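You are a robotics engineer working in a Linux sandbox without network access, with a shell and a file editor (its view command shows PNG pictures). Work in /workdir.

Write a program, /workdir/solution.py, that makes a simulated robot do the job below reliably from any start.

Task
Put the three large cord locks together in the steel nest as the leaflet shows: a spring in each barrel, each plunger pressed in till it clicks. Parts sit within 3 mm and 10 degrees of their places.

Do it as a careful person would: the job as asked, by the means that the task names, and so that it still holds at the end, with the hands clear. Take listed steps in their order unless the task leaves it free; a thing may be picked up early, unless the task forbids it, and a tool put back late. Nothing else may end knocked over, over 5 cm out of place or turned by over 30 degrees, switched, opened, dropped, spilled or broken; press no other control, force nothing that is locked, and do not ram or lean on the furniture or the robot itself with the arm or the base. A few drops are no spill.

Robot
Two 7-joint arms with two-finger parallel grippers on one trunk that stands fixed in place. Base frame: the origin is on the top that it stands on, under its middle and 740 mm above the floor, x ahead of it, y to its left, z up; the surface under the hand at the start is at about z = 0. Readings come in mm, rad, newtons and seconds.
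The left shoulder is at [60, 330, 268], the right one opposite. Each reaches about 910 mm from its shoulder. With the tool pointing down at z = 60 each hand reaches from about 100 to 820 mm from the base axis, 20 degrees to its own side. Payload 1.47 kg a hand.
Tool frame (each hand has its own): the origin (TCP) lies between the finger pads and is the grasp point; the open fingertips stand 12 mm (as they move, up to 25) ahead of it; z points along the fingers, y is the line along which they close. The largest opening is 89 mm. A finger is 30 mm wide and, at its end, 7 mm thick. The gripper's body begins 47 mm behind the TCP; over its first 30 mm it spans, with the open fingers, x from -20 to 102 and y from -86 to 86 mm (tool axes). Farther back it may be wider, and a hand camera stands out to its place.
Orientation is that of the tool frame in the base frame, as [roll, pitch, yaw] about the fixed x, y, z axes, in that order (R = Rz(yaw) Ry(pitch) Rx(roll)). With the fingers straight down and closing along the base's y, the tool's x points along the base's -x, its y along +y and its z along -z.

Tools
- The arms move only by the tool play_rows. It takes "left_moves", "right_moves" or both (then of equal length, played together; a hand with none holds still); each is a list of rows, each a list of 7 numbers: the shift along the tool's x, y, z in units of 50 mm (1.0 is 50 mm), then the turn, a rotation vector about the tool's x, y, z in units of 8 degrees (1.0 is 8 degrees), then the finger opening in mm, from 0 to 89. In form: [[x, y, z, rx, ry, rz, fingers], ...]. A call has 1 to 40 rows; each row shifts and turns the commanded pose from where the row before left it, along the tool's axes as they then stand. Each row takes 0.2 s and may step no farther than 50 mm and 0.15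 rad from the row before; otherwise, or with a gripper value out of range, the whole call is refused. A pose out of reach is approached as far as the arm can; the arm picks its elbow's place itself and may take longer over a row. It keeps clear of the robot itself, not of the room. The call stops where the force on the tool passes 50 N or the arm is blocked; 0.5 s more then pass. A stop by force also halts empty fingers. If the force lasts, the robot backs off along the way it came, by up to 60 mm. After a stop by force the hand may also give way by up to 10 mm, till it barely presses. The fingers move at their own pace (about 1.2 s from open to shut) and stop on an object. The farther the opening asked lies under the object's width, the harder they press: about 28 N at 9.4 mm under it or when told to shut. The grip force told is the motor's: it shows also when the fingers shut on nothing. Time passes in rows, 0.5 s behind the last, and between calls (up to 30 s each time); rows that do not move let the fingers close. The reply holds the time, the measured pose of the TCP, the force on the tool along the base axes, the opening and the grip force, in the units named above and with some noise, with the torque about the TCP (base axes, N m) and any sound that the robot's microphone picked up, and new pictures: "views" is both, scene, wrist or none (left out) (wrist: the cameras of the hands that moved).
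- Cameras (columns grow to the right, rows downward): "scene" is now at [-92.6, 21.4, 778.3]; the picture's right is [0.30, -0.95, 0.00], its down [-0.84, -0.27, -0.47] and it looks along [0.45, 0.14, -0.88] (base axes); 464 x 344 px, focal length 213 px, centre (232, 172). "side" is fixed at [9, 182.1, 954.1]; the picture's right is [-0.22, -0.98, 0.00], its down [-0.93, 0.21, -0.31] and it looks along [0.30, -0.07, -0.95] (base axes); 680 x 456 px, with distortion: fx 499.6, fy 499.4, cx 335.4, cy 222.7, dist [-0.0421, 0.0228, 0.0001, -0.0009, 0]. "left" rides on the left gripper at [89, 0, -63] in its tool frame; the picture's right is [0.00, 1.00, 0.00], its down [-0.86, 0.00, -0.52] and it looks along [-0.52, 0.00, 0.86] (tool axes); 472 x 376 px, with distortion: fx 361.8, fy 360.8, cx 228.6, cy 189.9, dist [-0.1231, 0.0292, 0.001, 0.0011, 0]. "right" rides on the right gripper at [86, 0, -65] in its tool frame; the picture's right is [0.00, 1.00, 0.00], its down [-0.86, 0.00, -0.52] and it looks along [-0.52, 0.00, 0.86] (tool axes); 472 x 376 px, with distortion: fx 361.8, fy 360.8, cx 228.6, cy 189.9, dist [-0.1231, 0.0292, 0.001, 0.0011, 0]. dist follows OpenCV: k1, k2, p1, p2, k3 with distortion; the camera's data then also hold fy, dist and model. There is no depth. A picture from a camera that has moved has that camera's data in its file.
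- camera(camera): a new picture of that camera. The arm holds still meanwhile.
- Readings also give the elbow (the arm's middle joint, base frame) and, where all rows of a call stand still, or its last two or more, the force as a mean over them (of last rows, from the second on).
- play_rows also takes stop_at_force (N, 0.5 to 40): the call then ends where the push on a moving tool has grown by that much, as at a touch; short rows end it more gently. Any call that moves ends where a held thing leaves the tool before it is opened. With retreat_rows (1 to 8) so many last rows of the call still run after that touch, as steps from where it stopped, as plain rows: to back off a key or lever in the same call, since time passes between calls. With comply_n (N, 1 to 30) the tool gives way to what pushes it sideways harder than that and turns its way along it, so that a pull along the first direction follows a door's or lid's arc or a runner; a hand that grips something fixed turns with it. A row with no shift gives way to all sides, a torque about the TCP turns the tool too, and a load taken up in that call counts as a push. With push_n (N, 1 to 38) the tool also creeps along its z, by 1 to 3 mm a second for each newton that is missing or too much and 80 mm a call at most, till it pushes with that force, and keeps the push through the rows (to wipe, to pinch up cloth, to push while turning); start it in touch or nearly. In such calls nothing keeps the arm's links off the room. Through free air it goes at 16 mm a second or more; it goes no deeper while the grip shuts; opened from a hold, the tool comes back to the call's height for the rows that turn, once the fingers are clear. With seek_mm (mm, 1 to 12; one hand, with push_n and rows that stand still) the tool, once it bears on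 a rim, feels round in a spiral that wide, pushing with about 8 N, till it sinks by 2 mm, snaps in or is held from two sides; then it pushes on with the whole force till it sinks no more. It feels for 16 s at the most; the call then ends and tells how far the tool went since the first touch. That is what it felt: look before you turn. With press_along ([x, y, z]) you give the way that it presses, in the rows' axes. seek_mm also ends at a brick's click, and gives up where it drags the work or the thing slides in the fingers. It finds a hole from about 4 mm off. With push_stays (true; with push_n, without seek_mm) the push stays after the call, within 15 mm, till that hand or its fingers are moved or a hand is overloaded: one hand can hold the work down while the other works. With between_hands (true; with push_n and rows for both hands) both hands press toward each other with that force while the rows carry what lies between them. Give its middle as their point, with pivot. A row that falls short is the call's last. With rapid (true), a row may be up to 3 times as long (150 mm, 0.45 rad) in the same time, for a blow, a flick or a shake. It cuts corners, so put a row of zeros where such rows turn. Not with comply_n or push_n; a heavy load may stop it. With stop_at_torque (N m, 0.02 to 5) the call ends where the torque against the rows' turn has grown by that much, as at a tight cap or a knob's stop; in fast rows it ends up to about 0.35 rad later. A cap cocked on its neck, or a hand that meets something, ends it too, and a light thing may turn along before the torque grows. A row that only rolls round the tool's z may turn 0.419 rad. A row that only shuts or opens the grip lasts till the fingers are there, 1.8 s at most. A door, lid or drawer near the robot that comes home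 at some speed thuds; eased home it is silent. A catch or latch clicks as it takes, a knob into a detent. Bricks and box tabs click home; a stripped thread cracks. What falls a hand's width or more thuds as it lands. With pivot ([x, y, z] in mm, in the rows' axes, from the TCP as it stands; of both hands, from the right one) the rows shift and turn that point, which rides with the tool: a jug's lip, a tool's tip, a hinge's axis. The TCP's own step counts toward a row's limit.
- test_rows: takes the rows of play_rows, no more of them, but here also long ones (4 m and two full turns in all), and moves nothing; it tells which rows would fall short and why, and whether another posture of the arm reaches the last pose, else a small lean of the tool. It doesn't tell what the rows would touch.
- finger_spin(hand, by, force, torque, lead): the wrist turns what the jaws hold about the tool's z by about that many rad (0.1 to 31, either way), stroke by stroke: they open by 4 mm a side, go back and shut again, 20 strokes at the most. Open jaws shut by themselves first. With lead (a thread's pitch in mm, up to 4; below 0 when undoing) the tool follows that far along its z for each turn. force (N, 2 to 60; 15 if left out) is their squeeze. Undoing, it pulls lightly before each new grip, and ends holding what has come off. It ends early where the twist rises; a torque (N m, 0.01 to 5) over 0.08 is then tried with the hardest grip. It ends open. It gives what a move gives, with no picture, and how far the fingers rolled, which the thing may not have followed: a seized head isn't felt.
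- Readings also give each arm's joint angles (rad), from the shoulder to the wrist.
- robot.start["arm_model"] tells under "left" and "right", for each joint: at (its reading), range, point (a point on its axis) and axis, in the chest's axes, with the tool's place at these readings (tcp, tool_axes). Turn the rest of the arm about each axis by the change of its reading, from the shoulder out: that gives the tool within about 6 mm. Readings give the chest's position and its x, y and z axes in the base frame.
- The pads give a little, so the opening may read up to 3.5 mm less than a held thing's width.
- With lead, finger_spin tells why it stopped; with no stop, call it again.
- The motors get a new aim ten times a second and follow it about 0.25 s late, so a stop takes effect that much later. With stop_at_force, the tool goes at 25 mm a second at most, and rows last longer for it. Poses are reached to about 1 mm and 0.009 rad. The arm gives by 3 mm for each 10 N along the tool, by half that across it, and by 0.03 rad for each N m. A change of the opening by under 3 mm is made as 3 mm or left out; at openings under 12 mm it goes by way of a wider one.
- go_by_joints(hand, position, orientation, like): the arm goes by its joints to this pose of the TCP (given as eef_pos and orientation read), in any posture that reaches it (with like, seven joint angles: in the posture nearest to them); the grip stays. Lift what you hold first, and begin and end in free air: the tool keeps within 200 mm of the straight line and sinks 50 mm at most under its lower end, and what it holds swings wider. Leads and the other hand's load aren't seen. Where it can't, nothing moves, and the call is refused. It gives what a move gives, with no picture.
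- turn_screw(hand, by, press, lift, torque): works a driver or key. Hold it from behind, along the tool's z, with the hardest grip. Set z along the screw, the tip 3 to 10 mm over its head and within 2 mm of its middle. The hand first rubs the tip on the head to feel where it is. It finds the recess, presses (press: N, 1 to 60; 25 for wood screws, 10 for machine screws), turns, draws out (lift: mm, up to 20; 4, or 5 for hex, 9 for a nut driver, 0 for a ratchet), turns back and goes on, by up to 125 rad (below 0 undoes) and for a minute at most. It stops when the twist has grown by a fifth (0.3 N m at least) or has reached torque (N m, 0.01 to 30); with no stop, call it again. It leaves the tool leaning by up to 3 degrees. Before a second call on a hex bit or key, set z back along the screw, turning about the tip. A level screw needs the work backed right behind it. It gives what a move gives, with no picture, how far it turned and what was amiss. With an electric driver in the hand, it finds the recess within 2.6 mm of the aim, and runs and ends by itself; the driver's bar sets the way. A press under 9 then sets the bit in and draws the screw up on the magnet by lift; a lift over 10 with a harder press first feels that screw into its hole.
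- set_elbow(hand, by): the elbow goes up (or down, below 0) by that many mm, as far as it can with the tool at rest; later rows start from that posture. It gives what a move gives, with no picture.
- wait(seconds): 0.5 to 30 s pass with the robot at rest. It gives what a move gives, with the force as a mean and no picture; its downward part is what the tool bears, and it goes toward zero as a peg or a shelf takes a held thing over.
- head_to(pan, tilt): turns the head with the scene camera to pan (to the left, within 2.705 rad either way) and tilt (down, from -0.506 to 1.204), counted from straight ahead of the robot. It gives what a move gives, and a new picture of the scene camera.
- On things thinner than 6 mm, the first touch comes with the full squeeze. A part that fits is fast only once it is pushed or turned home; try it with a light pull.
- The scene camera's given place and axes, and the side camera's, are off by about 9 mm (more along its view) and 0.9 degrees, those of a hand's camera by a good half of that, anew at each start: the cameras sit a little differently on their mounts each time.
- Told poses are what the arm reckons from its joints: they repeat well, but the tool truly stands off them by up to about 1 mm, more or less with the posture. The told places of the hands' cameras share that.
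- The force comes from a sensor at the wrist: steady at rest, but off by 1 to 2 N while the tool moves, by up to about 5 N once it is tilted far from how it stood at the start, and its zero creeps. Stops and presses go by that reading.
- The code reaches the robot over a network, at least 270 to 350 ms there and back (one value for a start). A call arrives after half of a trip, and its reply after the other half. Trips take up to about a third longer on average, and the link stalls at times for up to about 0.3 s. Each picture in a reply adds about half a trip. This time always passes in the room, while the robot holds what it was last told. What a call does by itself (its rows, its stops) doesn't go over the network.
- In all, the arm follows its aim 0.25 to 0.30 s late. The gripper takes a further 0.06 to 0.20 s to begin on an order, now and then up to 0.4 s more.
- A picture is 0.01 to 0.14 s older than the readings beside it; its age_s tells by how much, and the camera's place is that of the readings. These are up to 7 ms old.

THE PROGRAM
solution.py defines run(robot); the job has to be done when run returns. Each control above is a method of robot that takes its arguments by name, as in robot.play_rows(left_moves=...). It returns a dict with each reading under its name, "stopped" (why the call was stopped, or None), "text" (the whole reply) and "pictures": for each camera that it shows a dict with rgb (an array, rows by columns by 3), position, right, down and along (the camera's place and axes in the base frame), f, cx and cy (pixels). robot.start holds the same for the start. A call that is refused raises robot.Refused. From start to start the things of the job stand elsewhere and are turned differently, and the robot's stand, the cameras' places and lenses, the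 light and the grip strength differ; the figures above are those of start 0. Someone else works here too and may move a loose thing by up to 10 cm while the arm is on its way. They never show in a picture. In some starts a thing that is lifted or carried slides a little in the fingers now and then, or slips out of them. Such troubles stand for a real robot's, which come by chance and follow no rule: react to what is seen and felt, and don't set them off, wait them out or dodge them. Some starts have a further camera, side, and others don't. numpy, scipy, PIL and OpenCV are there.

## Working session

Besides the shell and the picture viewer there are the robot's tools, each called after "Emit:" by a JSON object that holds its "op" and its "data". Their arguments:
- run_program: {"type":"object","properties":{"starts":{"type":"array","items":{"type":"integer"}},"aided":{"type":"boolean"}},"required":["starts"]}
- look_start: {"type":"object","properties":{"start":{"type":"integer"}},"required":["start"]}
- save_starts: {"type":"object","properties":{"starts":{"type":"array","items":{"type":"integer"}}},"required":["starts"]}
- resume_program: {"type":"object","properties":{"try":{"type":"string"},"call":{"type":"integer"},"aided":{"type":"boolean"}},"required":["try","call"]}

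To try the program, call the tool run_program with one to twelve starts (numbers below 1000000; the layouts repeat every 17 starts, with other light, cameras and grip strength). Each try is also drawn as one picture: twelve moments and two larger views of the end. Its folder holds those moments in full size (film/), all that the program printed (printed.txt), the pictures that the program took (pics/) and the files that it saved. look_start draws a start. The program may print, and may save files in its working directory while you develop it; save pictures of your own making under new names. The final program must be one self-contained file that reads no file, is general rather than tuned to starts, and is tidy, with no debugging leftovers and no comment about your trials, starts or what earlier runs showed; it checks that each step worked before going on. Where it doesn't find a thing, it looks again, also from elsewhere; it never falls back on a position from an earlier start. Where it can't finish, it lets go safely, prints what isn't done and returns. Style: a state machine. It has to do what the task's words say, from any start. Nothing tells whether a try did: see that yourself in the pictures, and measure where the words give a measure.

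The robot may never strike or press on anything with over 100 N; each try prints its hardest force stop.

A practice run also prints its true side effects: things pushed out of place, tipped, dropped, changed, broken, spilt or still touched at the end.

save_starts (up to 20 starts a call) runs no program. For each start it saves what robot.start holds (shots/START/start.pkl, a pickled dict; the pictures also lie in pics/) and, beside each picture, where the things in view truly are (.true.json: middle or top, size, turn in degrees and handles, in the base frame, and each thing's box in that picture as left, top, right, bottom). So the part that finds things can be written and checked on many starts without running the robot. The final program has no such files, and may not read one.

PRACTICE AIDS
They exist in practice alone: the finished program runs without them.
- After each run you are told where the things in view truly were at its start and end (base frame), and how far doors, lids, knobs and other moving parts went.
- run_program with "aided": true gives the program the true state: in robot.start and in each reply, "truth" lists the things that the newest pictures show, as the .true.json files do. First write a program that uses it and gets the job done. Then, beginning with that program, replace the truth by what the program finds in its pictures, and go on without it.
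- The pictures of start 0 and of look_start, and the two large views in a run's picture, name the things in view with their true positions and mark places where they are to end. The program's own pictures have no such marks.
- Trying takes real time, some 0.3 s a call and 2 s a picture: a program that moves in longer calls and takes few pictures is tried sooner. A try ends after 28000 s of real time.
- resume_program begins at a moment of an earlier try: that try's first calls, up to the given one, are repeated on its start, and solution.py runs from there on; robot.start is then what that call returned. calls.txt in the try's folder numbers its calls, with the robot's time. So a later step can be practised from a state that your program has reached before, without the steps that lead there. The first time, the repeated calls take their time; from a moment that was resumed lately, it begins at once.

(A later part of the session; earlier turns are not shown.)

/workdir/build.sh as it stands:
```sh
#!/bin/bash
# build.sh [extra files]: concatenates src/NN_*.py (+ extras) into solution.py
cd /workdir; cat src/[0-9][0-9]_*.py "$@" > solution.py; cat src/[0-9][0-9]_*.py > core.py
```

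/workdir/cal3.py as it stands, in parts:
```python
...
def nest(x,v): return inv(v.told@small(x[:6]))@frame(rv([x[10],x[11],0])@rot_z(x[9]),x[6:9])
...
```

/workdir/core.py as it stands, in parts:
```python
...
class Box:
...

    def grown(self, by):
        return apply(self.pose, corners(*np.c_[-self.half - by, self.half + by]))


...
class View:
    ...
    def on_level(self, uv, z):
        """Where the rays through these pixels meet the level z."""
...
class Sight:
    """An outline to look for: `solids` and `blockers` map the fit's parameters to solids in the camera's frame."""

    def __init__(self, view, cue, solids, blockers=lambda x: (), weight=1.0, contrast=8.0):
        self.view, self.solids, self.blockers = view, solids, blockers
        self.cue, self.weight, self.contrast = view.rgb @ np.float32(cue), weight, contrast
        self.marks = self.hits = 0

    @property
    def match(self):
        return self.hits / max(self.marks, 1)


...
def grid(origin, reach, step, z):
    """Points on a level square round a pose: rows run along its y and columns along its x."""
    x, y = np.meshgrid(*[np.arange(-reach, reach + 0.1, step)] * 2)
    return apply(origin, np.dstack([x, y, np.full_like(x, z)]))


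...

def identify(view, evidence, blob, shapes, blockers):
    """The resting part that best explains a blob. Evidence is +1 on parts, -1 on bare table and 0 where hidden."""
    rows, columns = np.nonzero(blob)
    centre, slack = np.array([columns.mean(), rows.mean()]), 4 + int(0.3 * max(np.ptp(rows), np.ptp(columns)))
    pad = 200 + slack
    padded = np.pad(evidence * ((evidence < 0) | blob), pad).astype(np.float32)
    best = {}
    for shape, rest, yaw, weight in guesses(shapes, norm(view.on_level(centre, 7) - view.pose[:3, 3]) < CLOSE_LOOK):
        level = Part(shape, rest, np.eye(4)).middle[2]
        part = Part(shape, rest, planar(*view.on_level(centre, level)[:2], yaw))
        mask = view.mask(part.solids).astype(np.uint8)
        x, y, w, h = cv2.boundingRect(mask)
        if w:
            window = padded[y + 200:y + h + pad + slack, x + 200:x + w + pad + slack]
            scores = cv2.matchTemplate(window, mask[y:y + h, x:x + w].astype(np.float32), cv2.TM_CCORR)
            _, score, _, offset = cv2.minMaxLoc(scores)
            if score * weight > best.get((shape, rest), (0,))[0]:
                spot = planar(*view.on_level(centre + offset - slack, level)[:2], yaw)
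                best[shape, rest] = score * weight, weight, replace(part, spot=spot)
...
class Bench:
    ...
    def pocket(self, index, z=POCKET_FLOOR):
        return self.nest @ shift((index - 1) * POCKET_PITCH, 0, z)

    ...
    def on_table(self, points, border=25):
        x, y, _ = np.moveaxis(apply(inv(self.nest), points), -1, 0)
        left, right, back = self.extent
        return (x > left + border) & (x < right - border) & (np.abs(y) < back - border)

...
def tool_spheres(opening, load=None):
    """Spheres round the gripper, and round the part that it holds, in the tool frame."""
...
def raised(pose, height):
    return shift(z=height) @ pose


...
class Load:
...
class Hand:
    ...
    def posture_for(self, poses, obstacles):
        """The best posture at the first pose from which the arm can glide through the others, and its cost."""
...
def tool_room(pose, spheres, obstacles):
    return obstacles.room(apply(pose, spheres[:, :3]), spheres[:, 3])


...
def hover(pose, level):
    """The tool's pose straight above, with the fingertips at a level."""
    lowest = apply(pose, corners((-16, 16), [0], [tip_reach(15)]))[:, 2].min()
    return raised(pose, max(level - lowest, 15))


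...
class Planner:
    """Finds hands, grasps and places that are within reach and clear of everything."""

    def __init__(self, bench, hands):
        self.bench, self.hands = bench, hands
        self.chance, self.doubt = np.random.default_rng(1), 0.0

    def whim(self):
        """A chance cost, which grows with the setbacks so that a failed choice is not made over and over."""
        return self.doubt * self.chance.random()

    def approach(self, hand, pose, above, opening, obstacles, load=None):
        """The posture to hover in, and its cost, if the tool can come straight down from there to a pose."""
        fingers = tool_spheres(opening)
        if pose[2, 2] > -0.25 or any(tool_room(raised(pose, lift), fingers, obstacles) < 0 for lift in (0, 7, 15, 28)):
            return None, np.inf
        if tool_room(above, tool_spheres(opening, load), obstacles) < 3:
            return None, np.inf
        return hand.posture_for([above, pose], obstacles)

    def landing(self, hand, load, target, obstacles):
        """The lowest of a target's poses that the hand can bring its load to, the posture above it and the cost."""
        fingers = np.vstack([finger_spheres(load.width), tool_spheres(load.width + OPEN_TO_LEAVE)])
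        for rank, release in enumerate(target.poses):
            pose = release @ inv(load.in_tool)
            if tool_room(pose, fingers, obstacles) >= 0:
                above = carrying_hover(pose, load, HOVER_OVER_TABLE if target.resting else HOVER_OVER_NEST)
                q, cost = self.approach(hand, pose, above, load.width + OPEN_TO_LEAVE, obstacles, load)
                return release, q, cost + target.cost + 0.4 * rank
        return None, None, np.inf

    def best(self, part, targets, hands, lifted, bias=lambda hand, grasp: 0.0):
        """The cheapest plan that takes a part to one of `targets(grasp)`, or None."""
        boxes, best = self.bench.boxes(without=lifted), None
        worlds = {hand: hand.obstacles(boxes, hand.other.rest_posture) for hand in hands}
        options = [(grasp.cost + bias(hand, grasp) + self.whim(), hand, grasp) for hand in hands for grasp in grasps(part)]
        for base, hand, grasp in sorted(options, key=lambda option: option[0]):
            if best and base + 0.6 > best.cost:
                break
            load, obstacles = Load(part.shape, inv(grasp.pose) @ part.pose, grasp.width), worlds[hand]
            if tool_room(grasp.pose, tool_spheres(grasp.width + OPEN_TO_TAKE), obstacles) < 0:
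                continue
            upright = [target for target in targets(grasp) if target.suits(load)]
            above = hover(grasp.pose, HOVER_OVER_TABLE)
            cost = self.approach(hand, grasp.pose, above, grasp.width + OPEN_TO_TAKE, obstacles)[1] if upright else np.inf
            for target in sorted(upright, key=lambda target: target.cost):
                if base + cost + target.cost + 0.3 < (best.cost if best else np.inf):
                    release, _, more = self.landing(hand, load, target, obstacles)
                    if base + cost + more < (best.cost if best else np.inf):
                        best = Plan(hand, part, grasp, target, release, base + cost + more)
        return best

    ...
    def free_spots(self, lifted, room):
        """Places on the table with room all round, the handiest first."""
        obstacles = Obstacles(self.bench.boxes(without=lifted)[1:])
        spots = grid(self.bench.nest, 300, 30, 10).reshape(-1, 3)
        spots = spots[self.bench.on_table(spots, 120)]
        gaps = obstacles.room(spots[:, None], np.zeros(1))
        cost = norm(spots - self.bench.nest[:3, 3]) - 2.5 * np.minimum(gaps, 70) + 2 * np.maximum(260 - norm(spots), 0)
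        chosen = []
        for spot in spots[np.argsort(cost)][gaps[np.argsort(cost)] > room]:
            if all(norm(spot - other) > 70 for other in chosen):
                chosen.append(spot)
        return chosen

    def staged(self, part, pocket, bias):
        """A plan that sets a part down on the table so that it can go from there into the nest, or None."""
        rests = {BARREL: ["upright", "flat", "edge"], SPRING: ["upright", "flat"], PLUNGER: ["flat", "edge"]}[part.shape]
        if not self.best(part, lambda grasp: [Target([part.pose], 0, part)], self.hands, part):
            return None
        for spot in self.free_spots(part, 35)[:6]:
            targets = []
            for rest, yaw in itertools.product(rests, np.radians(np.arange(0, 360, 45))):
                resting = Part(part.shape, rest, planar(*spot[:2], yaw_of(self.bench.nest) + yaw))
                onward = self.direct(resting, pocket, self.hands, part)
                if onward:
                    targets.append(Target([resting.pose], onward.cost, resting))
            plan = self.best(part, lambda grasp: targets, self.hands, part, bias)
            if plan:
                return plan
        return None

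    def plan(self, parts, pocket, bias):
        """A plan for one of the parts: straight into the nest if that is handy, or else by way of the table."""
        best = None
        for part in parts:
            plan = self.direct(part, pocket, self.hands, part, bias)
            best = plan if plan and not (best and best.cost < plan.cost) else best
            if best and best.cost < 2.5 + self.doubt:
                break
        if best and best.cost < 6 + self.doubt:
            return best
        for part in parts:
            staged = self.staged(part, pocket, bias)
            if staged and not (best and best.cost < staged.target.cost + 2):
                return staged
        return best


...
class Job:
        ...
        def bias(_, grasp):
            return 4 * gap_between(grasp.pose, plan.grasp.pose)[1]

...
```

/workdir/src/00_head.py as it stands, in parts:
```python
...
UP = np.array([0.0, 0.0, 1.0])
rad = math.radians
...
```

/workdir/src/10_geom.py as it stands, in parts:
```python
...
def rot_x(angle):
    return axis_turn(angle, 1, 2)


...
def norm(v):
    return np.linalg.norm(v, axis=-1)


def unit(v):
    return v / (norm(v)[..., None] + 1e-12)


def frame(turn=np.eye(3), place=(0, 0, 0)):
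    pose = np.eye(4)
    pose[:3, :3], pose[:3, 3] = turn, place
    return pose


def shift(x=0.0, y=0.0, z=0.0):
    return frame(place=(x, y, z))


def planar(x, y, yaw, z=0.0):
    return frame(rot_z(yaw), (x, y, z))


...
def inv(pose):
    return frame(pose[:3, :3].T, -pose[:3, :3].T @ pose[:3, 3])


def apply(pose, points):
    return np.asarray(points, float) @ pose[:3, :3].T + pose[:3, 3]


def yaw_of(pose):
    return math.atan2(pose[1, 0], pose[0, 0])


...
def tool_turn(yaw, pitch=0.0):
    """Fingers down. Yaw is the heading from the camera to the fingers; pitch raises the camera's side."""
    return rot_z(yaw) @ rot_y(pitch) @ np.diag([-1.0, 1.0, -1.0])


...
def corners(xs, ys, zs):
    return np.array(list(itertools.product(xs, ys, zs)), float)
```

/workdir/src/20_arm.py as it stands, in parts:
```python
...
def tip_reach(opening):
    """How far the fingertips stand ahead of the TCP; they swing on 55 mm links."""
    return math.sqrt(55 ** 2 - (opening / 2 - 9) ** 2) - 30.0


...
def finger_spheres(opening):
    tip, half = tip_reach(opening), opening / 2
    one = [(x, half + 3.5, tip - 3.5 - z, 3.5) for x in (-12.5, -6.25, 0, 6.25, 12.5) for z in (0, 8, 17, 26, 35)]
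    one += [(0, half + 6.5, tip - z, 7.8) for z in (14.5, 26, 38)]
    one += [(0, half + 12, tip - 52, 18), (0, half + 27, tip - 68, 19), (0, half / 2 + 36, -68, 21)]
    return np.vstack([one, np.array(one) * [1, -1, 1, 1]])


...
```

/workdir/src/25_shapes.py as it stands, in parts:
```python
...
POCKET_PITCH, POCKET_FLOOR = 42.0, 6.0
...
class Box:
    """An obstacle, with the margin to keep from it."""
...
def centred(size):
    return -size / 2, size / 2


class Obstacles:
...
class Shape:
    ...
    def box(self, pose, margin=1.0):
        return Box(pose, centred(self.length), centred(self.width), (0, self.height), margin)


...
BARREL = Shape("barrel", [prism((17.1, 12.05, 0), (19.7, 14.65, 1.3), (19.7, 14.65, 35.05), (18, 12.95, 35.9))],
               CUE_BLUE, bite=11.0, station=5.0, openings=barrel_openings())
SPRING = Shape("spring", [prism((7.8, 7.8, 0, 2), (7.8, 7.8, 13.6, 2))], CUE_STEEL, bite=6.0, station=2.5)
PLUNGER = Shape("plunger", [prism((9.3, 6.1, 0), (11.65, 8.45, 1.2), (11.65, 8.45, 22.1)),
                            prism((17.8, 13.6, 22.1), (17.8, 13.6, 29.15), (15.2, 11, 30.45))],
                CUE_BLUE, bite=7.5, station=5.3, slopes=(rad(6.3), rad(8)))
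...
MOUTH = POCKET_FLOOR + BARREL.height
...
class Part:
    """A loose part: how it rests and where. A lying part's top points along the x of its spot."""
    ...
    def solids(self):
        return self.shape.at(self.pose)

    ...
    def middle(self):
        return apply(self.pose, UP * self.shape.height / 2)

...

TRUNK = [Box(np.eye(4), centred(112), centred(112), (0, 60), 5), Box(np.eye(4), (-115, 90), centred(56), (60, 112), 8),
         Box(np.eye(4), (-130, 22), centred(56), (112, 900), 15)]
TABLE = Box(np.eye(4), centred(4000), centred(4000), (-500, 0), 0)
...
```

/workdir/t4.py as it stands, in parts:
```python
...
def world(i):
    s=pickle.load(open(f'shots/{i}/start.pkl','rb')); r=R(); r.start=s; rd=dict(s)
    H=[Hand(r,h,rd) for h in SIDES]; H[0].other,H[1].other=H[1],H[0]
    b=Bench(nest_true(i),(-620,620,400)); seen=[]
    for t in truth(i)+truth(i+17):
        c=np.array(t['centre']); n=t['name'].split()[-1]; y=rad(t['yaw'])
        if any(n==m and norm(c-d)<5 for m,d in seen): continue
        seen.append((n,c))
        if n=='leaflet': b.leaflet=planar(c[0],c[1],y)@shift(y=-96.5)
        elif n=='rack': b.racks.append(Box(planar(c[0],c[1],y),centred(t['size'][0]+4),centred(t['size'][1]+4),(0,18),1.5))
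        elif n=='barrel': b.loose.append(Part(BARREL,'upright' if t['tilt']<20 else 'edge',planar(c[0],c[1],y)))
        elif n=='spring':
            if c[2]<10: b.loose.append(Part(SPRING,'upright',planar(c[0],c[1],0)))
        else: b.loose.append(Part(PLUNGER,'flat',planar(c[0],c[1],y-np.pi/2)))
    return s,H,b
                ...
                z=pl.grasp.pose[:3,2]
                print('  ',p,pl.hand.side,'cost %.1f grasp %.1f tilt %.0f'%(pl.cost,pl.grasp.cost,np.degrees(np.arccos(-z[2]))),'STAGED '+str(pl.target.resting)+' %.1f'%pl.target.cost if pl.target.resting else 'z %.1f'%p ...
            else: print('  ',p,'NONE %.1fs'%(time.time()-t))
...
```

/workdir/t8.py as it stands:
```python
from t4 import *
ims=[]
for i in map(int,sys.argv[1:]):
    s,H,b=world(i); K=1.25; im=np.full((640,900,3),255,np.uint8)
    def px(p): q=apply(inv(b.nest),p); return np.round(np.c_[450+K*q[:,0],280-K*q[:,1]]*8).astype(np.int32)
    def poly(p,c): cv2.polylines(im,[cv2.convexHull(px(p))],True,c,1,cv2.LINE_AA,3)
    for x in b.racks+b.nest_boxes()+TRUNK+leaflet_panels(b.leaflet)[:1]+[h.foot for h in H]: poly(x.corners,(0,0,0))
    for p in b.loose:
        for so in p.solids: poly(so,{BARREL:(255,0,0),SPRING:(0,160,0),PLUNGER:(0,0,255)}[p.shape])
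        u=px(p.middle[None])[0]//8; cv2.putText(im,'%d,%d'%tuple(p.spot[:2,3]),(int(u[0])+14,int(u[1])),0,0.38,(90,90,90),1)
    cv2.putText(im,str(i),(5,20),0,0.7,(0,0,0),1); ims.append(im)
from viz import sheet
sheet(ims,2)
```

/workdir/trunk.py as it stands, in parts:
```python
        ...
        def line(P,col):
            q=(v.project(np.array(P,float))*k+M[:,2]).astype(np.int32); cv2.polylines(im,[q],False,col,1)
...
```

View /workdir/v/m.png

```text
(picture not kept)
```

```bash
cd /workdir
git init -q 2>/dev/null; printf 'runs\nshots\nv\npics\nstart0\n*.pkl\n__pycache__\n' > .gitignore; git add -A >/dev/null 2>&1; git commit -qm "pipeline" 2>&1 | tail -1; sed -n 1,75p src/70_plan.py
```

```text
bash: line 154: git: command not found
# ---------------------------------------------------------------- planning a part's way

HOVER_OVER_TABLE, HOVER_OVER_NEST = 52.0, 72.0
FINGER_CORNER, FINGER_ROUNDING = 12.0, 3.85    # where the fingertip's corners are, and their radius
OPEN_TO_TAKE, OPEN_TO_LEAVE = 9.0, 5.0


@dataclass
class Grasp:
    pose: np.ndarray
    width: float
    cost: float


@dataclass
class Target:
    """Where to let a part go: the poses to try, lowest first. On the table it is also known as a resting part."""
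    poses: list
    cost: float = 0.0
    resting: Part = None

    def suits(self, load):
        """Whether the fingers would point down far enough, and close along a level line."""
        _, closing, pointing = (self.poses[0] @ inv(load.in_tool))[2, :3]
        return abs(closing) < 0.1 and pointing < -math.cos(rad(75 if self.resting else 57))


@dataclass
class Plan:
    hand: Hand
    part: Part
    grasp: Grasp
    target: Target
    release: np.ndarray    # the part's pose when it is let go
    cost: float


def pinch_pose(point, yaw, pitch, across, width):
    """The tool's pose with `point` just behind the fingertips, `across` from their middle."""
    turn = tool_turn(yaw, pitch)
    return frame(turn, point - turn @ [across, 0, tip_reach(width) - FINGER_ROUNDING])


def grasps(part):
    """The ways to pinch a resting part."""
    shape, heading = part.shape, yaw_of(part.spot)
    if part.lying:
        width = shape.length if part.rest == "flat" else shape.width
        level = FINGER_ROUNDING + 0.8
        for end in (0, 1) if shape is SPRING else (0,):
            point = apply(part.pose, UP * (shape.station if end else shape.height - shape.station))
            for turn, pitch, cost in ((0, 55, 0), (0, 63, 0.3), (0, 47, 0.3), (0, 73, 1.2), (1, -30, 2)):
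                yield Grasp(pinch_pose(np.r_[point[:2], level], heading + (turn + end) * np.pi, rad(pitch),
                                       -math.copysign(FINGER_CORNER, pitch), width), width, cost)
        point = apply(part.pose, UP * shape.height * (0.86 if shape is PLUNGER else 0.5))
        for turn, (pitch, across, cost) in itertools.product((0, 1), (
                (0, 0, 0), (0, 8, 0.3), (0, -8, 0.3), (20, -FINGER_CORNER, 0.6), (-20, FINGER_CORNER, 0.6))):
            yield Grasp(pinch_pose(np.r_[point[:2], level], heading + turn * np.pi, rad(pitch), across, width), width, cost)
        return
    point = np.r_[part.spot[:2, 3], shape.height - shape.bite + FINGER_ROUNDING]
    for yaw in range(0, 360, 15 if shape is SPRING else 90):
        lengthwise = shape is not SPRING and yaw % 180 != 0
        width = shape.length if lengthwise else shape.width
        if (shape, part.rest) == (PLUNGER, "inverted"):
            width = np.ptp(shape.solids[0], axis=0)[0 if lengthwise else 1]
        for sign, (pitch, across, cost) in itertools.product((1, -1), (
                (0, 0, 0), (0, 8, 0.4), (15, 6, 0.5), (0, 11.5, 1.0), (32, 10, 1.2), (20, 12, 1.3), (45, 12, 2.0))):
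            if sign == 1 or across:
                yield Grasp(pinch_pose(point, heading + rad(yaw), sign * rad(pitch), -sign * across, width), width,
                            cost + 2.0 * lengthwise)


def nest_targets(bench, part, pocket, grasp):
    """Where a part so grasped may be let go in a pocket."""
    if part.shape is not SPRING:
```

```bash
cd /workdir; mkdir -p bak; cp -r src bak/a; cat > src/70_plan.py <<'EOF'
# ---------------------------------------------------------------- planning a part's way

HOVER_OVER_TABLE, HOVER_OVER_NEST = 52.0, 72.0
FINGER_CORNER, FINGER_ROUNDING = 12.0, 3.85    # where the fingertip's corners are, and their radius
OPEN_TO_LEAVE = 5.0

# Ways to vary a pinch: the tool's pitch in degrees, how far the part is from the fingertip's middle, and the cost.
LEVEL_PINCHES = ((0, 0, 0), (0, 4, 0.15), (0, 8, 0.4), (0, 9.5, 0.6), (0, 11, 0.9), (0, 12.5, 1.5))
CORNER_PINCHES = ((20, 12, 0.9), (32, 12, 1.3), (45, 12, 2.0))
LEANING_PINCHES = ((15, 6, 0.5), (32, 9, 1.2), (30, 14, 2.5))


@dataclass
class Grasp:
    pose: np.ndarray
    width: float
    cost: float
    opening: float = 0.0


@dataclass
class Target:
    """Where to let a part go: the poses to try, lowest first. On the table it is also known as a resting part."""
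    poses: list
    cost: float = 0.0
    resting: Part = None

    def suits(self, load):
        """Whether the fingers would point down far enough, and close along a level line."""
        _, closing, pointing = (self.poses[0] @ inv(load.in_tool))[2, :3]
        return abs(closing) < 0.1 and pointing < -math.cos(rad(75 if self.resting else 57))


@dataclass
class Plan:
    hand: Hand
    part: Part
    grasp: Grasp
    target: Target
    cost: float


def pinch_pose(point, yaw, pitch, across, width):
    """The tool's pose with `point` just behind the fingertips, `across` from their middle."""
    turn = tool_turn(yaw, pitch)
    return frame(turn, point - turn @ [across, 0, tip_reach(width) - FINGER_ROUNDING])


def pinches(point, yaw, width, cost, styles):
    """Grasps at a point, with the camera on either side and the fingers shifted or leaning either way."""
    for turn, (pitch, across, more) in itertools.product((0, np.pi), styles):
        for sign in (1, -1) if across else (1,):
            yield Grasp(pinch_pose(point, yaw + turn, sign * rad(pitch), -sign * across, width), width, cost + more)


def standing_grasps(part):
    shape, heading = part.shape, yaw_of(part.spot)
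    point = apply(part.spot, UP * (shape.height - shape.bite + FINGER_ROUNDING))
    length, width, _ = np.ptp(shape.solids[0 if part.rest == "inverted" else -1], axis=0)
    ways = [(yaw, width, 0) for yaw in range(0, 180, 15)] if shape is SPRING else [(0, width, 0), (90, length, 2)]
    for yaw, size, cost in ways:
        yield from pinches(point, heading + rad(yaw), size, cost, LEVEL_PINCHES + CORNER_PINCHES + LEANING_PINCHES)


def lying_grasps(part):
    shape, heading = part.shape, yaw_of(part.spot)
    foot_width, width = (np.ptp(shape.solids[k], axis=0)[int(part.rest == "edge")] for k in (0, -1))

    def at(station):
        return np.r_[apply(part.pose, UP * station)[:2], part.spot[2, 3] + FINGER_ROUNDING + 0.8]

    # With a corner of the fingers at its top and the tool leaning far over, a part can be stood up in one go.
    for end in (0, 1) if shape is SPRING else (0,):
        point = at(shape.station if end else shape.height - shape.station)
        for turn, pitch, cost in ((0, 55, 0), (0, 63, 0.3), (0, 47, 0.3), (0, 73, 1.2), (1, -30, 2)):
            across = -math.copysign(FINGER_CORNER, pitch)
            yield Grasp(pinch_pose(point, heading + (turn + end) * np.pi, rad(pitch), across, width), width, cost)
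    styles = LEVEL_PINCHES + CORNER_PINCHES
    yield from pinches(at(shape.height * (0.86 if shape is PLUNGER else 0.5)), heading, width, 0, styles)
    yield from pinches(at(shape.height / 2), heading + np.pi / 2, shape.height, 1.2, styles)
    for grasp in pinches(at(5), heading, foot_width, 1.0, LEVEL_PINCHES):
        if apply(inv(part.pose), grasp.pose[:3, 3])[2] < 0:
            yield grasp


def roomy_grasps(part, walls):
    """The grasps that keep the open fingers off what stands round a part; tight ones cost more."""
    for grasp in lying_grasps(part) if part.lying else standing_grasps(part):
        options = []
        for play, cost in ((9.0, 0.0), (5.5, 0.5)):
            room = tool_room(grasp.pose, tool_spheres(grasp.width + play), walls)
            if room >= 0:
                options.append(replace(grasp, opening=grasp.width + play, cost=grasp.cost + cost + max(2.5 - room, 0)))
            if room > 2:
                break
        if options:
            yield min(options, key=lambda option: option.cost)


def nest_targets(bench, part, pocket, grasp):
    """Where a part so grasped may be let go in a pocket."""
    if part.shape is not SPRING:
        levels = np.arange(3) * 3 + (POCKET_FLOOR if part.shape is BARREL else MOUTH - 14)
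        return [Target([bench.pocket(pocket, z) @ planar(0, 0, yaw) for z in levels]) for yaw in (0, np.pi)]
    # A spring is the same all round and from both ends; the fingers best close across the bore's narrow way.
    in_tool = inv(grasp.pose) @ part.pose
    stand = np.eye(4) if in_tool[2, 2] < 0 else frame(rot_x(np.pi), UP * SPRING.height)
    closing = inv(in_tool @ inv(stand))[:2, 1]
    across = np.pi / 2 - math.atan2(closing[1], closing[0])
    return [Target([bench.pocket(pocket, MOUTH - depth) @ planar(0, 0, across + yaw) @ stand for depth in (6, 4.5, 3)],
                   2.0 * math.sin(yaw) ** 2) for yaw in np.radians(np.arange(0, 360, 30))]


def hover(pose, level):
    """The tool's pose straight above, with the fingertips at a level."""
    lowest = apply(pose, corners((-16, 16), [0], [tip_reach(15)]))[:, 2].min()
    return raised(pose, max(level - lowest, 15))


def carrying_hover(pose, load, level):
    lowest = apply(pose @ load.in_tool, np.vstack(load.shape.solids))[:, 2].min()
    return hover(raised(pose, max(level - lowest - 15, 0)), level)


def hover_over(part, grasp):
    return hover(grasp.pose, part.spot[2, 3] + HOVER_OVER_TABLE)


def no_bias(hand, grasp):
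    return 0.0


class Planner:
    """Finds hands, grasps and places that are within reach and clear of everything."""

    def __init__(self, bench, hands):
        self.bench, self.hands = bench, hands
        self.chance, self.doubt = np.random.default_rng(1), 0.0

    def whim(self):
        """A chance cost, which grows with the setbacks so that a failed choice is not made over and over."""
        return self.doubt * self.chance.random()

    @staticmethod
    def descent(hand, pose, above, opening, obstacles, load=None):
        """The posture to hover in, and its cost, if the tool can come straight down from there to a pose."""
        fingers = tool_spheres(opening)
        if pose[2, 2] > -0.25 or any(tool_room(raised(pose, lift), fingers, obstacles) < 0 for lift in (0, 7, 15, 28)):
            return None, np.inf
        if tool_room(above, tool_spheres(opening, load), obstacles) < 3:
            return None, np.inf
        return hand.posture_for([above, pose], obstacles)

    def landing(self, hand, load, target, obstacles):
        """The lowest of a target's poses that the hand can bring its load to, the posture above it and the cost."""
        fingers = np.vstack([finger_spheres(load.width), tool_spheres(load.width + OPEN_TO_LEAVE)])
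        for rank, release in enumerate(target.poses):
            pose = release @ inv(load.in_tool)
            if target.resting:
                pose = raised(pose, max(0.5 - tool_room(pose, fingers, Obstacles([TABLE])), 0))
            if tool_room(pose, fingers, obstacles) >= 0:
                above = carrying_hover(pose, load, HOVER_OVER_TABLE if target.resting else HOVER_OVER_NEST)
                q, cost = self.descent(hand, pose, above, load.width + OPEN_TO_LEAVE, obstacles, load)
                drop = (pose @ load.in_tool)[2, 3] - release[2, 3]
                return release, q, cost + target.cost + 0.4 * rank + 0.5 * drop
        return None, None, np.inf

    def best(self, part, targets, hands, lifted, bias=no_bias):
        """The cheapest plan that takes a part to one of `targets(grasp)`, or None."""
        boxes, best = self.bench.boxes(without=lifted), None
        worlds = {hand: hand.obstacles(boxes, hand.other.rest_posture) for hand in hands}
        walls = Obstacles([box for box in boxes if box.corners[:, 2].max() > part.spot[2, 3] + 1])
        options = [(grasp.cost + bias(hand, grasp) + self.whim(), hand, grasp)
                   for grasp in roomy_grasps(part, walls) for hand in hands]
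        for base, hand, grasp in sorted(options, key=lambda option: option[0]):
            if best and base + 0.6 > best.cost:
                break
            load, obstacles = Load(part.shape, inv(grasp.pose) @ part.pose, grasp.width), worlds[hand]
            suitable = [target for target in targets(grasp) if target.suits(load)]
            if not suitable:
                continue
            base += self.descent(hand, grasp.pose, hover_over(part, grasp), grasp.opening, obstacles)[1]
            for target in sorted(suitable, key=lambda target: target.cost):
                if base + target.cost + 0.3 < (best.cost if best else np.inf):
                    cost = base + self.landing(hand, load, target, obstacles)[2]
                    if cost < (best.cost if best else np.inf):
                        best = Plan(hand, part, grasp, target, cost)
        return best

    def direct(self, part, pocket, hands, lifted, bias=no_bias):
        return self.best(part, lambda grasp: nest_targets(self.bench, part, pocket, grasp), hands, lifted, bias)

    def free_spots(self, lifted):
        """Places on the table with room all round, the handiest first."""
        obstacles = Obstacles([box for box in self.bench.boxes(without=lifted) if box is not TABLE])
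        spots = grid(self.bench.nest, 300, 30, 10).reshape(-1, 3)
        spots = spots[self.bench.on_table(spots, 120)]
        gaps = obstacles.room(spots[:, None], np.zeros(1))
        cost = norm(spots - self.bench.nest[:3, 3]) - 2.5 * np.minimum(gaps, 70) + 2 * np.maximum(260 - norm(spots), 0)
        chosen = []
        for spot in spots[np.argsort(cost)][gaps[np.argsort(cost)] > 35]:
            if all(norm(spot - other) > 70 for other in chosen):
                chosen.append(spot)
        return chosen[:6]

    def table_targets(self, shape, spot):
        rests = {BARREL: ["upright", "flat", "edge"], SPRING: ["upright", "flat"], PLUNGER: ["flat", "edge"]}[shape]
        for rest, yaw in itertools.product(rests, np.radians(np.arange(0, 360, 45))):
            resting = Part(shape, rest, planar(*spot[:2], yaw_of(self.bench.nest) + yaw))
            yield Target([resting.pose], 0.0, resting)

    def staged(self, part, pocket, bias):
        """A plan that sets a part down on the table so that it can go from there into the nest, or None."""
        if not self.best(part, lambda grasp: [Target([raised(part.pose, 60)], 0, part)], self.hands, part):
            return None
        for spot in self.free_spots(part):
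            targets = []
            for target in self.table_targets(part.shape, spot):
                onward = self.direct(target.resting, pocket, self.hands, part)
                if onward:
                    targets.append(replace(target, cost=onward.cost))
            plan = self.best(part, lambda grasp: targets, self.hands, part, bias)
            if plan:
                return plan
        return None

    def put_aside(self, hand):
        """A target on the table for what a hand holds, or None."""
        obstacles = hand.obstacles(self.bench.boxes(), hand.other.rest_posture)
        for spot in self.free_spots(None):
            options = [(self.landing(hand, hand.load, target, obstacles)[2], target)
                       for target in self.table_targets(hand.load.shape, spot) if target.suits(hand.load)]
            cost, target = min(options, key=lambda option: option[0], default=(np.inf, None))
            if np.isfinite(cost):
                return target
        return None

    def plan(self, parts, pocket, bias):
        """A plan for one of the parts: straight into the nest if that is handy, or else by way of the table."""
        best = None
        for part in parts:
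            plan = self.direct(part, pocket, self.hands, part, bias)
            best = plan if plan and not (best and best.cost < plan.cost) else best
            if best and best.cost < 2.5 + self.doubt:
                break
        if best and best.cost < 6 + self.doubt:
            return best
        for part in parts:
            staged = self.staged(part, pocket, bias)
            if staged and not (best and best.cost < staged.cost + 2):
                return staged
        return best


EOF
python3 - <<'EOF'
def sub(path, old, new, count=1):
    s=open(path).read()
    assert old in s, (path, old)
    open(path,'w').write(s.replace(old,new,count))
sub('src/25_shapes.py','''TRUNK = [Box(np.eye(4), centred(112), centred(112), (0, 60), 5), Box(np.eye(4), (-115, 90), centred(56), (60, 112), 8),
         Box(np.eye(4), (-130, 22), centred(56), (112, 900), 15)]''','''TRUNK = [Box(np.eye(4), centred(104), centred(104), (0, 90), 5), Box(np.eye(4), (-115, 80), centred(56), (85, 112), 4),
         Box(np.eye(4), (-130, 22), centred(56), (112, 900), 15)]''')
sub('t4.py',"centred(t['size'][0]+4),centred(t['size'][1]+4),(0,18),1.5)","centred(t['size'][0]),centred(t['size'][1]),(0,18),0.6)")
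sub('t4.py',"else 'z %.1f'%pl.release[2,3]","else ''")
sub('t4.py',"'cost %.1f grasp %.1f tilt %.0f'%(pl.cost,pl.grasp.cost,","'cost %.1f grasp %.1f w %.0f tilt %.0f'%(pl.cost,pl.grasp.cost,pl.grasp.width,")
EOF
cat > t4all.sh <<'EOF'
(python3 t4.py 0 1 2 3 4 5 6 7 8 > /tmp/a.txt 2>&1 & python3 t4.py 9 10 11 12 13 14 15 16 > /tmp/b.txt 2>&1; wait); cat /tmp/a.txt /tmp/b.txt | awk '/rest/{print substr($0,1,3), $NF; next} {c=0; for(i=1;i<=NF;i++) if($i=="cost") c=$(i+1); if(c>2.4||/NONE|STAGED|rror/) print}'
EOF
./build.sh src/dev.py; bash t4all.sh
```

```text
0 l 8
1 l 7
   plunger (flat) at (216, -55) left cost 3.5 grasp 0.9 w 18 tilt 20 STAGED plunger (flat) at (168, -205) 1.2 2.3s
2 l 9
   plunger (flat) at (374, -286) right cost 3.8 grasp 2.0 w 18 tilt 45  0.2s
   plunger (flat) at (607, -268) right cost 2.7 grasp 2.0 w 18 tilt 45  0.1s
   plunger (flat) at (273, -120) right cost 3.8 grasp 1.3 w 18 tilt 32  0.1s
3 l 9
   plunger (flat) at (387, -264) right cost 3.5 grasp 1.3 w 18 tilt 32  0.1s
   plunger (flat) at (326, -156) right cost 3.2 grasp 0.0 w 18 tilt 55  0.1s
4 l 7
   plunger (flat) at (201, -160) left cost 3.4 grasp 2.1 w 30 tilt 20 STAGED plunger (flat) at (168, -175) 1.1 2.8s
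   plunger (flat) at (191, -271) right cost 5.4 grasp 2.5 w 30 tilt 32 STAGED plunger (flat) at (168, -205) 1.2 2.8s
5 l 8
   barrel (upright) at (194, 271) left cost 2.5 grasp 0.0 w 15 tilt 0  0.5s
   plunger (flat) at (300, 125) left cost 2.7 grasp 1.4 w 12 tilt 0 STAGED plunger (flat) at (348, 125) 0.9 1.4s
   plunger (flat) at (194, 83) left cost 1.5 grasp 0.0 w 18 tilt 0 STAGED plunger (flat) at (348, 125) 0.9 1.3s
6 l 9
   plunger (flat) at (355, -23) right cost 3.8 grasp 1.3 w 18 tilt 32  0.1s
7 l 8
   plunger (flat) at (449, 187) right cost 1.0 grasp 0.0 w 18 tilt 0 STAGED plunger (flat) at (448, 125) 0.6 1.3s
   plunger (flat) at (245, 163) right cost 3.4 grasp 1.3 w 18 tilt 32  0.2s
8 l 9
   plunger (flat) at (327, -238) right cost 3.7 grasp 1.3 w 18 tilt 32  0.1s
9 l 8
   plunger (flat) at (442, -129) right cost 3.3 grasp 1.3 w 18 tilt 32  0.1s
   plunger (flat) at (471, -81) left cost 3.0 grasp 1.3 w 18 tilt 32  0.1s
10  9
   barrel (upright) at (108, 26) right cost 3.1 grasp 2.5 w 20 tilt 15  0.1s
   spring (upright) at (443, -218) right cost 2.9 grasp 2.5 w 8 tilt 0  0.1s
   plunger (flat) at (282, -94) left cost 3.3 grasp 1.4 w 12 tilt 0 STAGED plunger (flat) at (313, -217) 1.4 1.8s
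11  9
   plunger (flat) at (178, -20) left cost 2.5 grasp 0.3 w 18 tilt 47  0.2s
12  8
   spring (upright) at (449, -154) NONE 0.1s
   plunger (flat) at (457, 206) left cost 3.8 grasp 1.3 w 18 tilt 32  0.1s
   plunger (flat) at (323, 67) right cost 3.0 grasp 1.8 w 30 tilt 0 STAGED plunger (flat) at (268, 125) 0.9 1.7s
   plunger (flat) at (438, 130) right cost 2.7 grasp 1.3 w 18 tilt 32  0.1s
13  7
   plunger (flat) at (435, 45) left cost 2.7 grasp 2.0 w 18 tilt 45  0.1s
   plunger (flat) at (266, 172) right cost 2.7 grasp 1.3 w 18 tilt 32  0.1s
14  8
   plunger (flat) at (346, -67) right cost 4.9 grasp 1.3 w 18 tilt 32  0.1s
15  9
   barrel (edge) at (249, -1) right cost 1.9 grasp 0.1 w 15 tilt 0 STAGED barrel (edge) at (271, -175) 1.0 3.7s
   plunger (flat) at (593, -228) right cost 1.7 grasp 0.0 w 18 tilt 0 STAGED plunger (flat) at (441, -90) 0.7 1.4s
   plunger (flat) at (340, -222) right cost 4.1 grasp 0.0 w 18 tilt 55  0.2s
16  9
   plunger (flat) at (367, -325) right cost 4.0 grasp 0.1 w 18 tilt 0 STAGED plunger (flat) at (218, -225) 1.5 2.0s
```

```bash
cd /workdir; cat > ed.py <<'EOF'
def sub(path, old, new, count=1):
    path = path if '/' in path or path.endswith('.py') else next(p for p in __import__('glob').glob('src/'+path+'*'))
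    s=open(path).read()
    assert old in s, (path, old)
    open(path,'w').write(s.replace(old,new,count))
def cut(path, begin, end, new):
    path = path if '/' in path or path.endswith('.py') else next(p for p in __import__('glob').glob('src/'+path+'*'))
    s=open(path).read()
    i=s.index(begin); j=s.index(end,i) if end else len(s)
    open(path,'w').write(s[:i]+new+s[j:])
EOF
python3 - <<'EOF'
from ed import *
sub('70','''    cost: float
    opening: float = 0.0
''','''    cost: float
    opening: float = 0.0
    entry: np.ndarray = None    # where the fingers come down, if need be a little beside the pose
''')
cut('70','def roomy_grasps','def nest_targets','''def roomy_grasps(part, boxes, racks):
    """The grasps that keep the open fingers off what stands round a part; tight ones cost more.

    Hard by a wall the fingers come down beside their place and slide in, which may ease a rack back a hair.
    """
    boxes = [box for box in boxes if box.corners[:, 2].max() > part.spot[2, 3] + 1]
    walls, firm = Obstacles(boxes), Obstacles([box.with_margin(-2) if box in racks else box for box in boxes])
    for grasp in lying_grasps(part) if part.lying else standing_grasps(part):
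        options, sideways = [], unit(np.cross(grasp.pose[:3, 1], UP))
        for play, aside, cost in ((9.0, 0, 0.0), (5.5, 0, 0.5), (9.0, 4, 1.8), (9.0, -4, 1.8)):
            spheres, entry = tool_spheres(grasp.width + play), shift(*aside * sideways) @ grasp.pose
            room = tool_room(entry, spheres, walls)
            if room >= 0 and (not aside or tool_room(grasp.pose, spheres, firm) >= 0):
                cost += grasp.cost + max(2.5 - room, 0)
                options.append(replace(grasp, cost=cost, opening=grasp.width + play, entry=entry))
                if room > 2:
                    break
        if options:
            yield min(options, key=lambda option: option.cost)


''')
sub('70','''        walls = Obstacles([box for box in boxes if box.corners[:, 2].max() > part.spot[2, 3] + 1])
''','')
sub('70','roomy_grasps(part, walls) for','roomy_grasps(part, boxes, self.bench.racks) for')
sub('70','self.descent(hand, grasp.pose, hover_over','self.descent(hand, grasp.entry, hover_over')
sub('70','return hover(grasp.pose, part.spot','return hover(grasp.entry, part.spot')
sub('70','''                drop = (pose @ load.in_tool)[2, 3] - release[2, 3]
                return release, q, cost + target.cost + 0.4 * rank + 0.5 * drop
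''','''                drop, tilt = (pose @ load.in_tool)[2, 3] - release[2, 3], math.acos(np.clip(-pose[2, 2], -1, 1))
                cost += 0.5 * drop if target.resting else 9 * max(tilt - rad(40), 0)
                return release, q, cost + target.cost + 0.4 * rank
''')
sub('70','best.cost < 6 + self.doubt','best.cost < 4.5 + self.doubt')
sub('25','''    def grown(self, by):''','''    def with_margin(self, margin):
        return Box(self.pose, *np.c_[-self.half, self.half], margin)

    def spans(self, point, border=0.0):
        """Whether a point lies over or under the box."""
        return (np.abs(apply(inv(self.pose), point)[:2]) < self.half[:2] - border).all()

    def grown(self, by):''')
# cue may be a picture
sub('30','''        self.cue, self.weight, self.contrast = view.rgb @ np.float32(cue), weight, contrast
''','''        self.cue = np.float32(cue) if np.ndim(cue) == 2 else view.rgb @ np.float32(cue)
        self.weight, self.contrast = weight, contrast
''')
sub('30','''    """An outline to look for: `solids` and `blockers` map the fit's parameters to solids in the camera's frame."""''',
'''    """An outline to look for: `solids` and `blockers` map the fit's parameters to solids in the camera's frame.

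    The cue is a grey picture, or the weights on red, green and blue that make one, in which the thing is bright.
    """''')
# floor for identify
sub('40','def identify(view, evidence, blob, shapes, blockers):','def identify(view, evidence, blob, shapes, floor, blockers):')
sub('40','''        level = Part(shape, rest, np.eye(4)).middle[2]
        part = Part(shape, rest, planar(*view.on_level(centre, level)[:2], yaw))
''','''        level = Part(shape, rest, shift(z=floor)).middle[2]
        part = Part(shape, rest, planar(*view.on_level(centre, level)[:2], yaw, floor))
''')
sub('40','level)[:2], yaw)\n                best','level)[:2], yaw, floor)\n                best')
EOF
./build.sh src/dev.py; bash t4all.sh | tail -32
```

```text
6 l 9
   plunger (flat) at (355, -23) left cost 1.9 grasp 0.0 w 18 tilt 0 STAGED plunger (flat) at (313, -217) 1.2 2.4s
7 l 8
   plunger (flat) at (449, 187) right cost 1.0 grasp 0.0 w 18 tilt 0 STAGED plunger (flat) at (448, 125) 0.6 1.4s
   plunger (flat) at (245, 163) left cost 1.2 grasp 0.0 w 18 tilt 0 STAGED plunger (flat) at (448, 125) 0.6 1.7s
8 l 9
   plunger (flat) at (327, -238) right cost 1.8 grasp 0.0 w 18 tilt 0 STAGED plunger (flat) at (313, -217) 1.1 2.2s
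9 l 8
   plunger (flat) at (442, -129) right cost 1.6 grasp 0.1 w 18 tilt 0 STAGED plunger (flat) at (268, 125) 0.9 2.3s
   plunger (flat) at (471, -81) right cost 2.0 grasp 0.0 w 18 tilt 0 STAGED plunger (flat) at (268, 125) 1.4 2.9s
10  9
   barrel (upright) at (108, 26) right cost 3.1 grasp 2.5 w 20 tilt 15  0.1s
   spring (upright) at (443, -218) right cost 2.9 grasp 2.5 w 8 tilt 0  0.2s
   plunger (flat) at (282, -94) left cost 3.3 grasp 1.4 w 12 tilt 0 STAGED plunger (flat) at (313, -217) 1.4 2.0s
11  9
   plunger (flat) at (178, -20) left cost 2.5 grasp 0.3 w 18 tilt 47  0.2s
12  8
   spring (upright) at (449, -154) right cost 3.6 grasp 3.2 w 8 tilt 0  0.2s
   plunger (flat) at (457, 206) right cost 1.2 grasp 0.0 w 18 tilt 0 STAGED plunger (flat) at (268, 155) 0.9 1.9s
   plunger (flat) at (323, 67) right cost 3.0 grasp 1.8 w 30 tilt 0 STAGED plunger (flat) at (268, 125) 0.9 1.6s
   plunger (flat) at (438, 130) right cost 1.4 grasp 0.0 w 18 tilt 0 STAGED plunger (flat) at (268, 125) 1.0 2.1s
13  7
   plunger (flat) at (435, 45) left cost 2.7 grasp 2.0 w 18 tilt 45  0.1s
   plunger (flat) at (266, 172) right cost 1.1 grasp 0.0 w 18 tilt 0 STAGED plunger (flat) at (448, 125) 0.8 1.6s
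14  8
   plunger (flat) at (346, -67) left cost 1.6 grasp 0.0 w 18 tilt 0 STAGED plunger (flat) at (356, -260) 0.8 2.1s
15  9
   barrel (edge) at (249, -1) right cost 1.9 grasp 0.1 w 15 tilt 0 STAGED barrel (edge) at (271, -175) 1.0 3.9s
   plunger (flat) at (593, -228) right cost 1.7 grasp 0.0 w 18 tilt 0 STAGED plunger (flat) at (441, -90) 0.7 1.5s
   plunger (flat) at (340, -222) right cost 4.1 grasp 0.0 w 18 tilt 55  0.2s
16  9
   plunger (flat) at (367, -325) right cost 4.0 grasp 0.1 w 18 tilt 0 STAGED plunger (flat) at (218, -225) 1.5 2.1s
```

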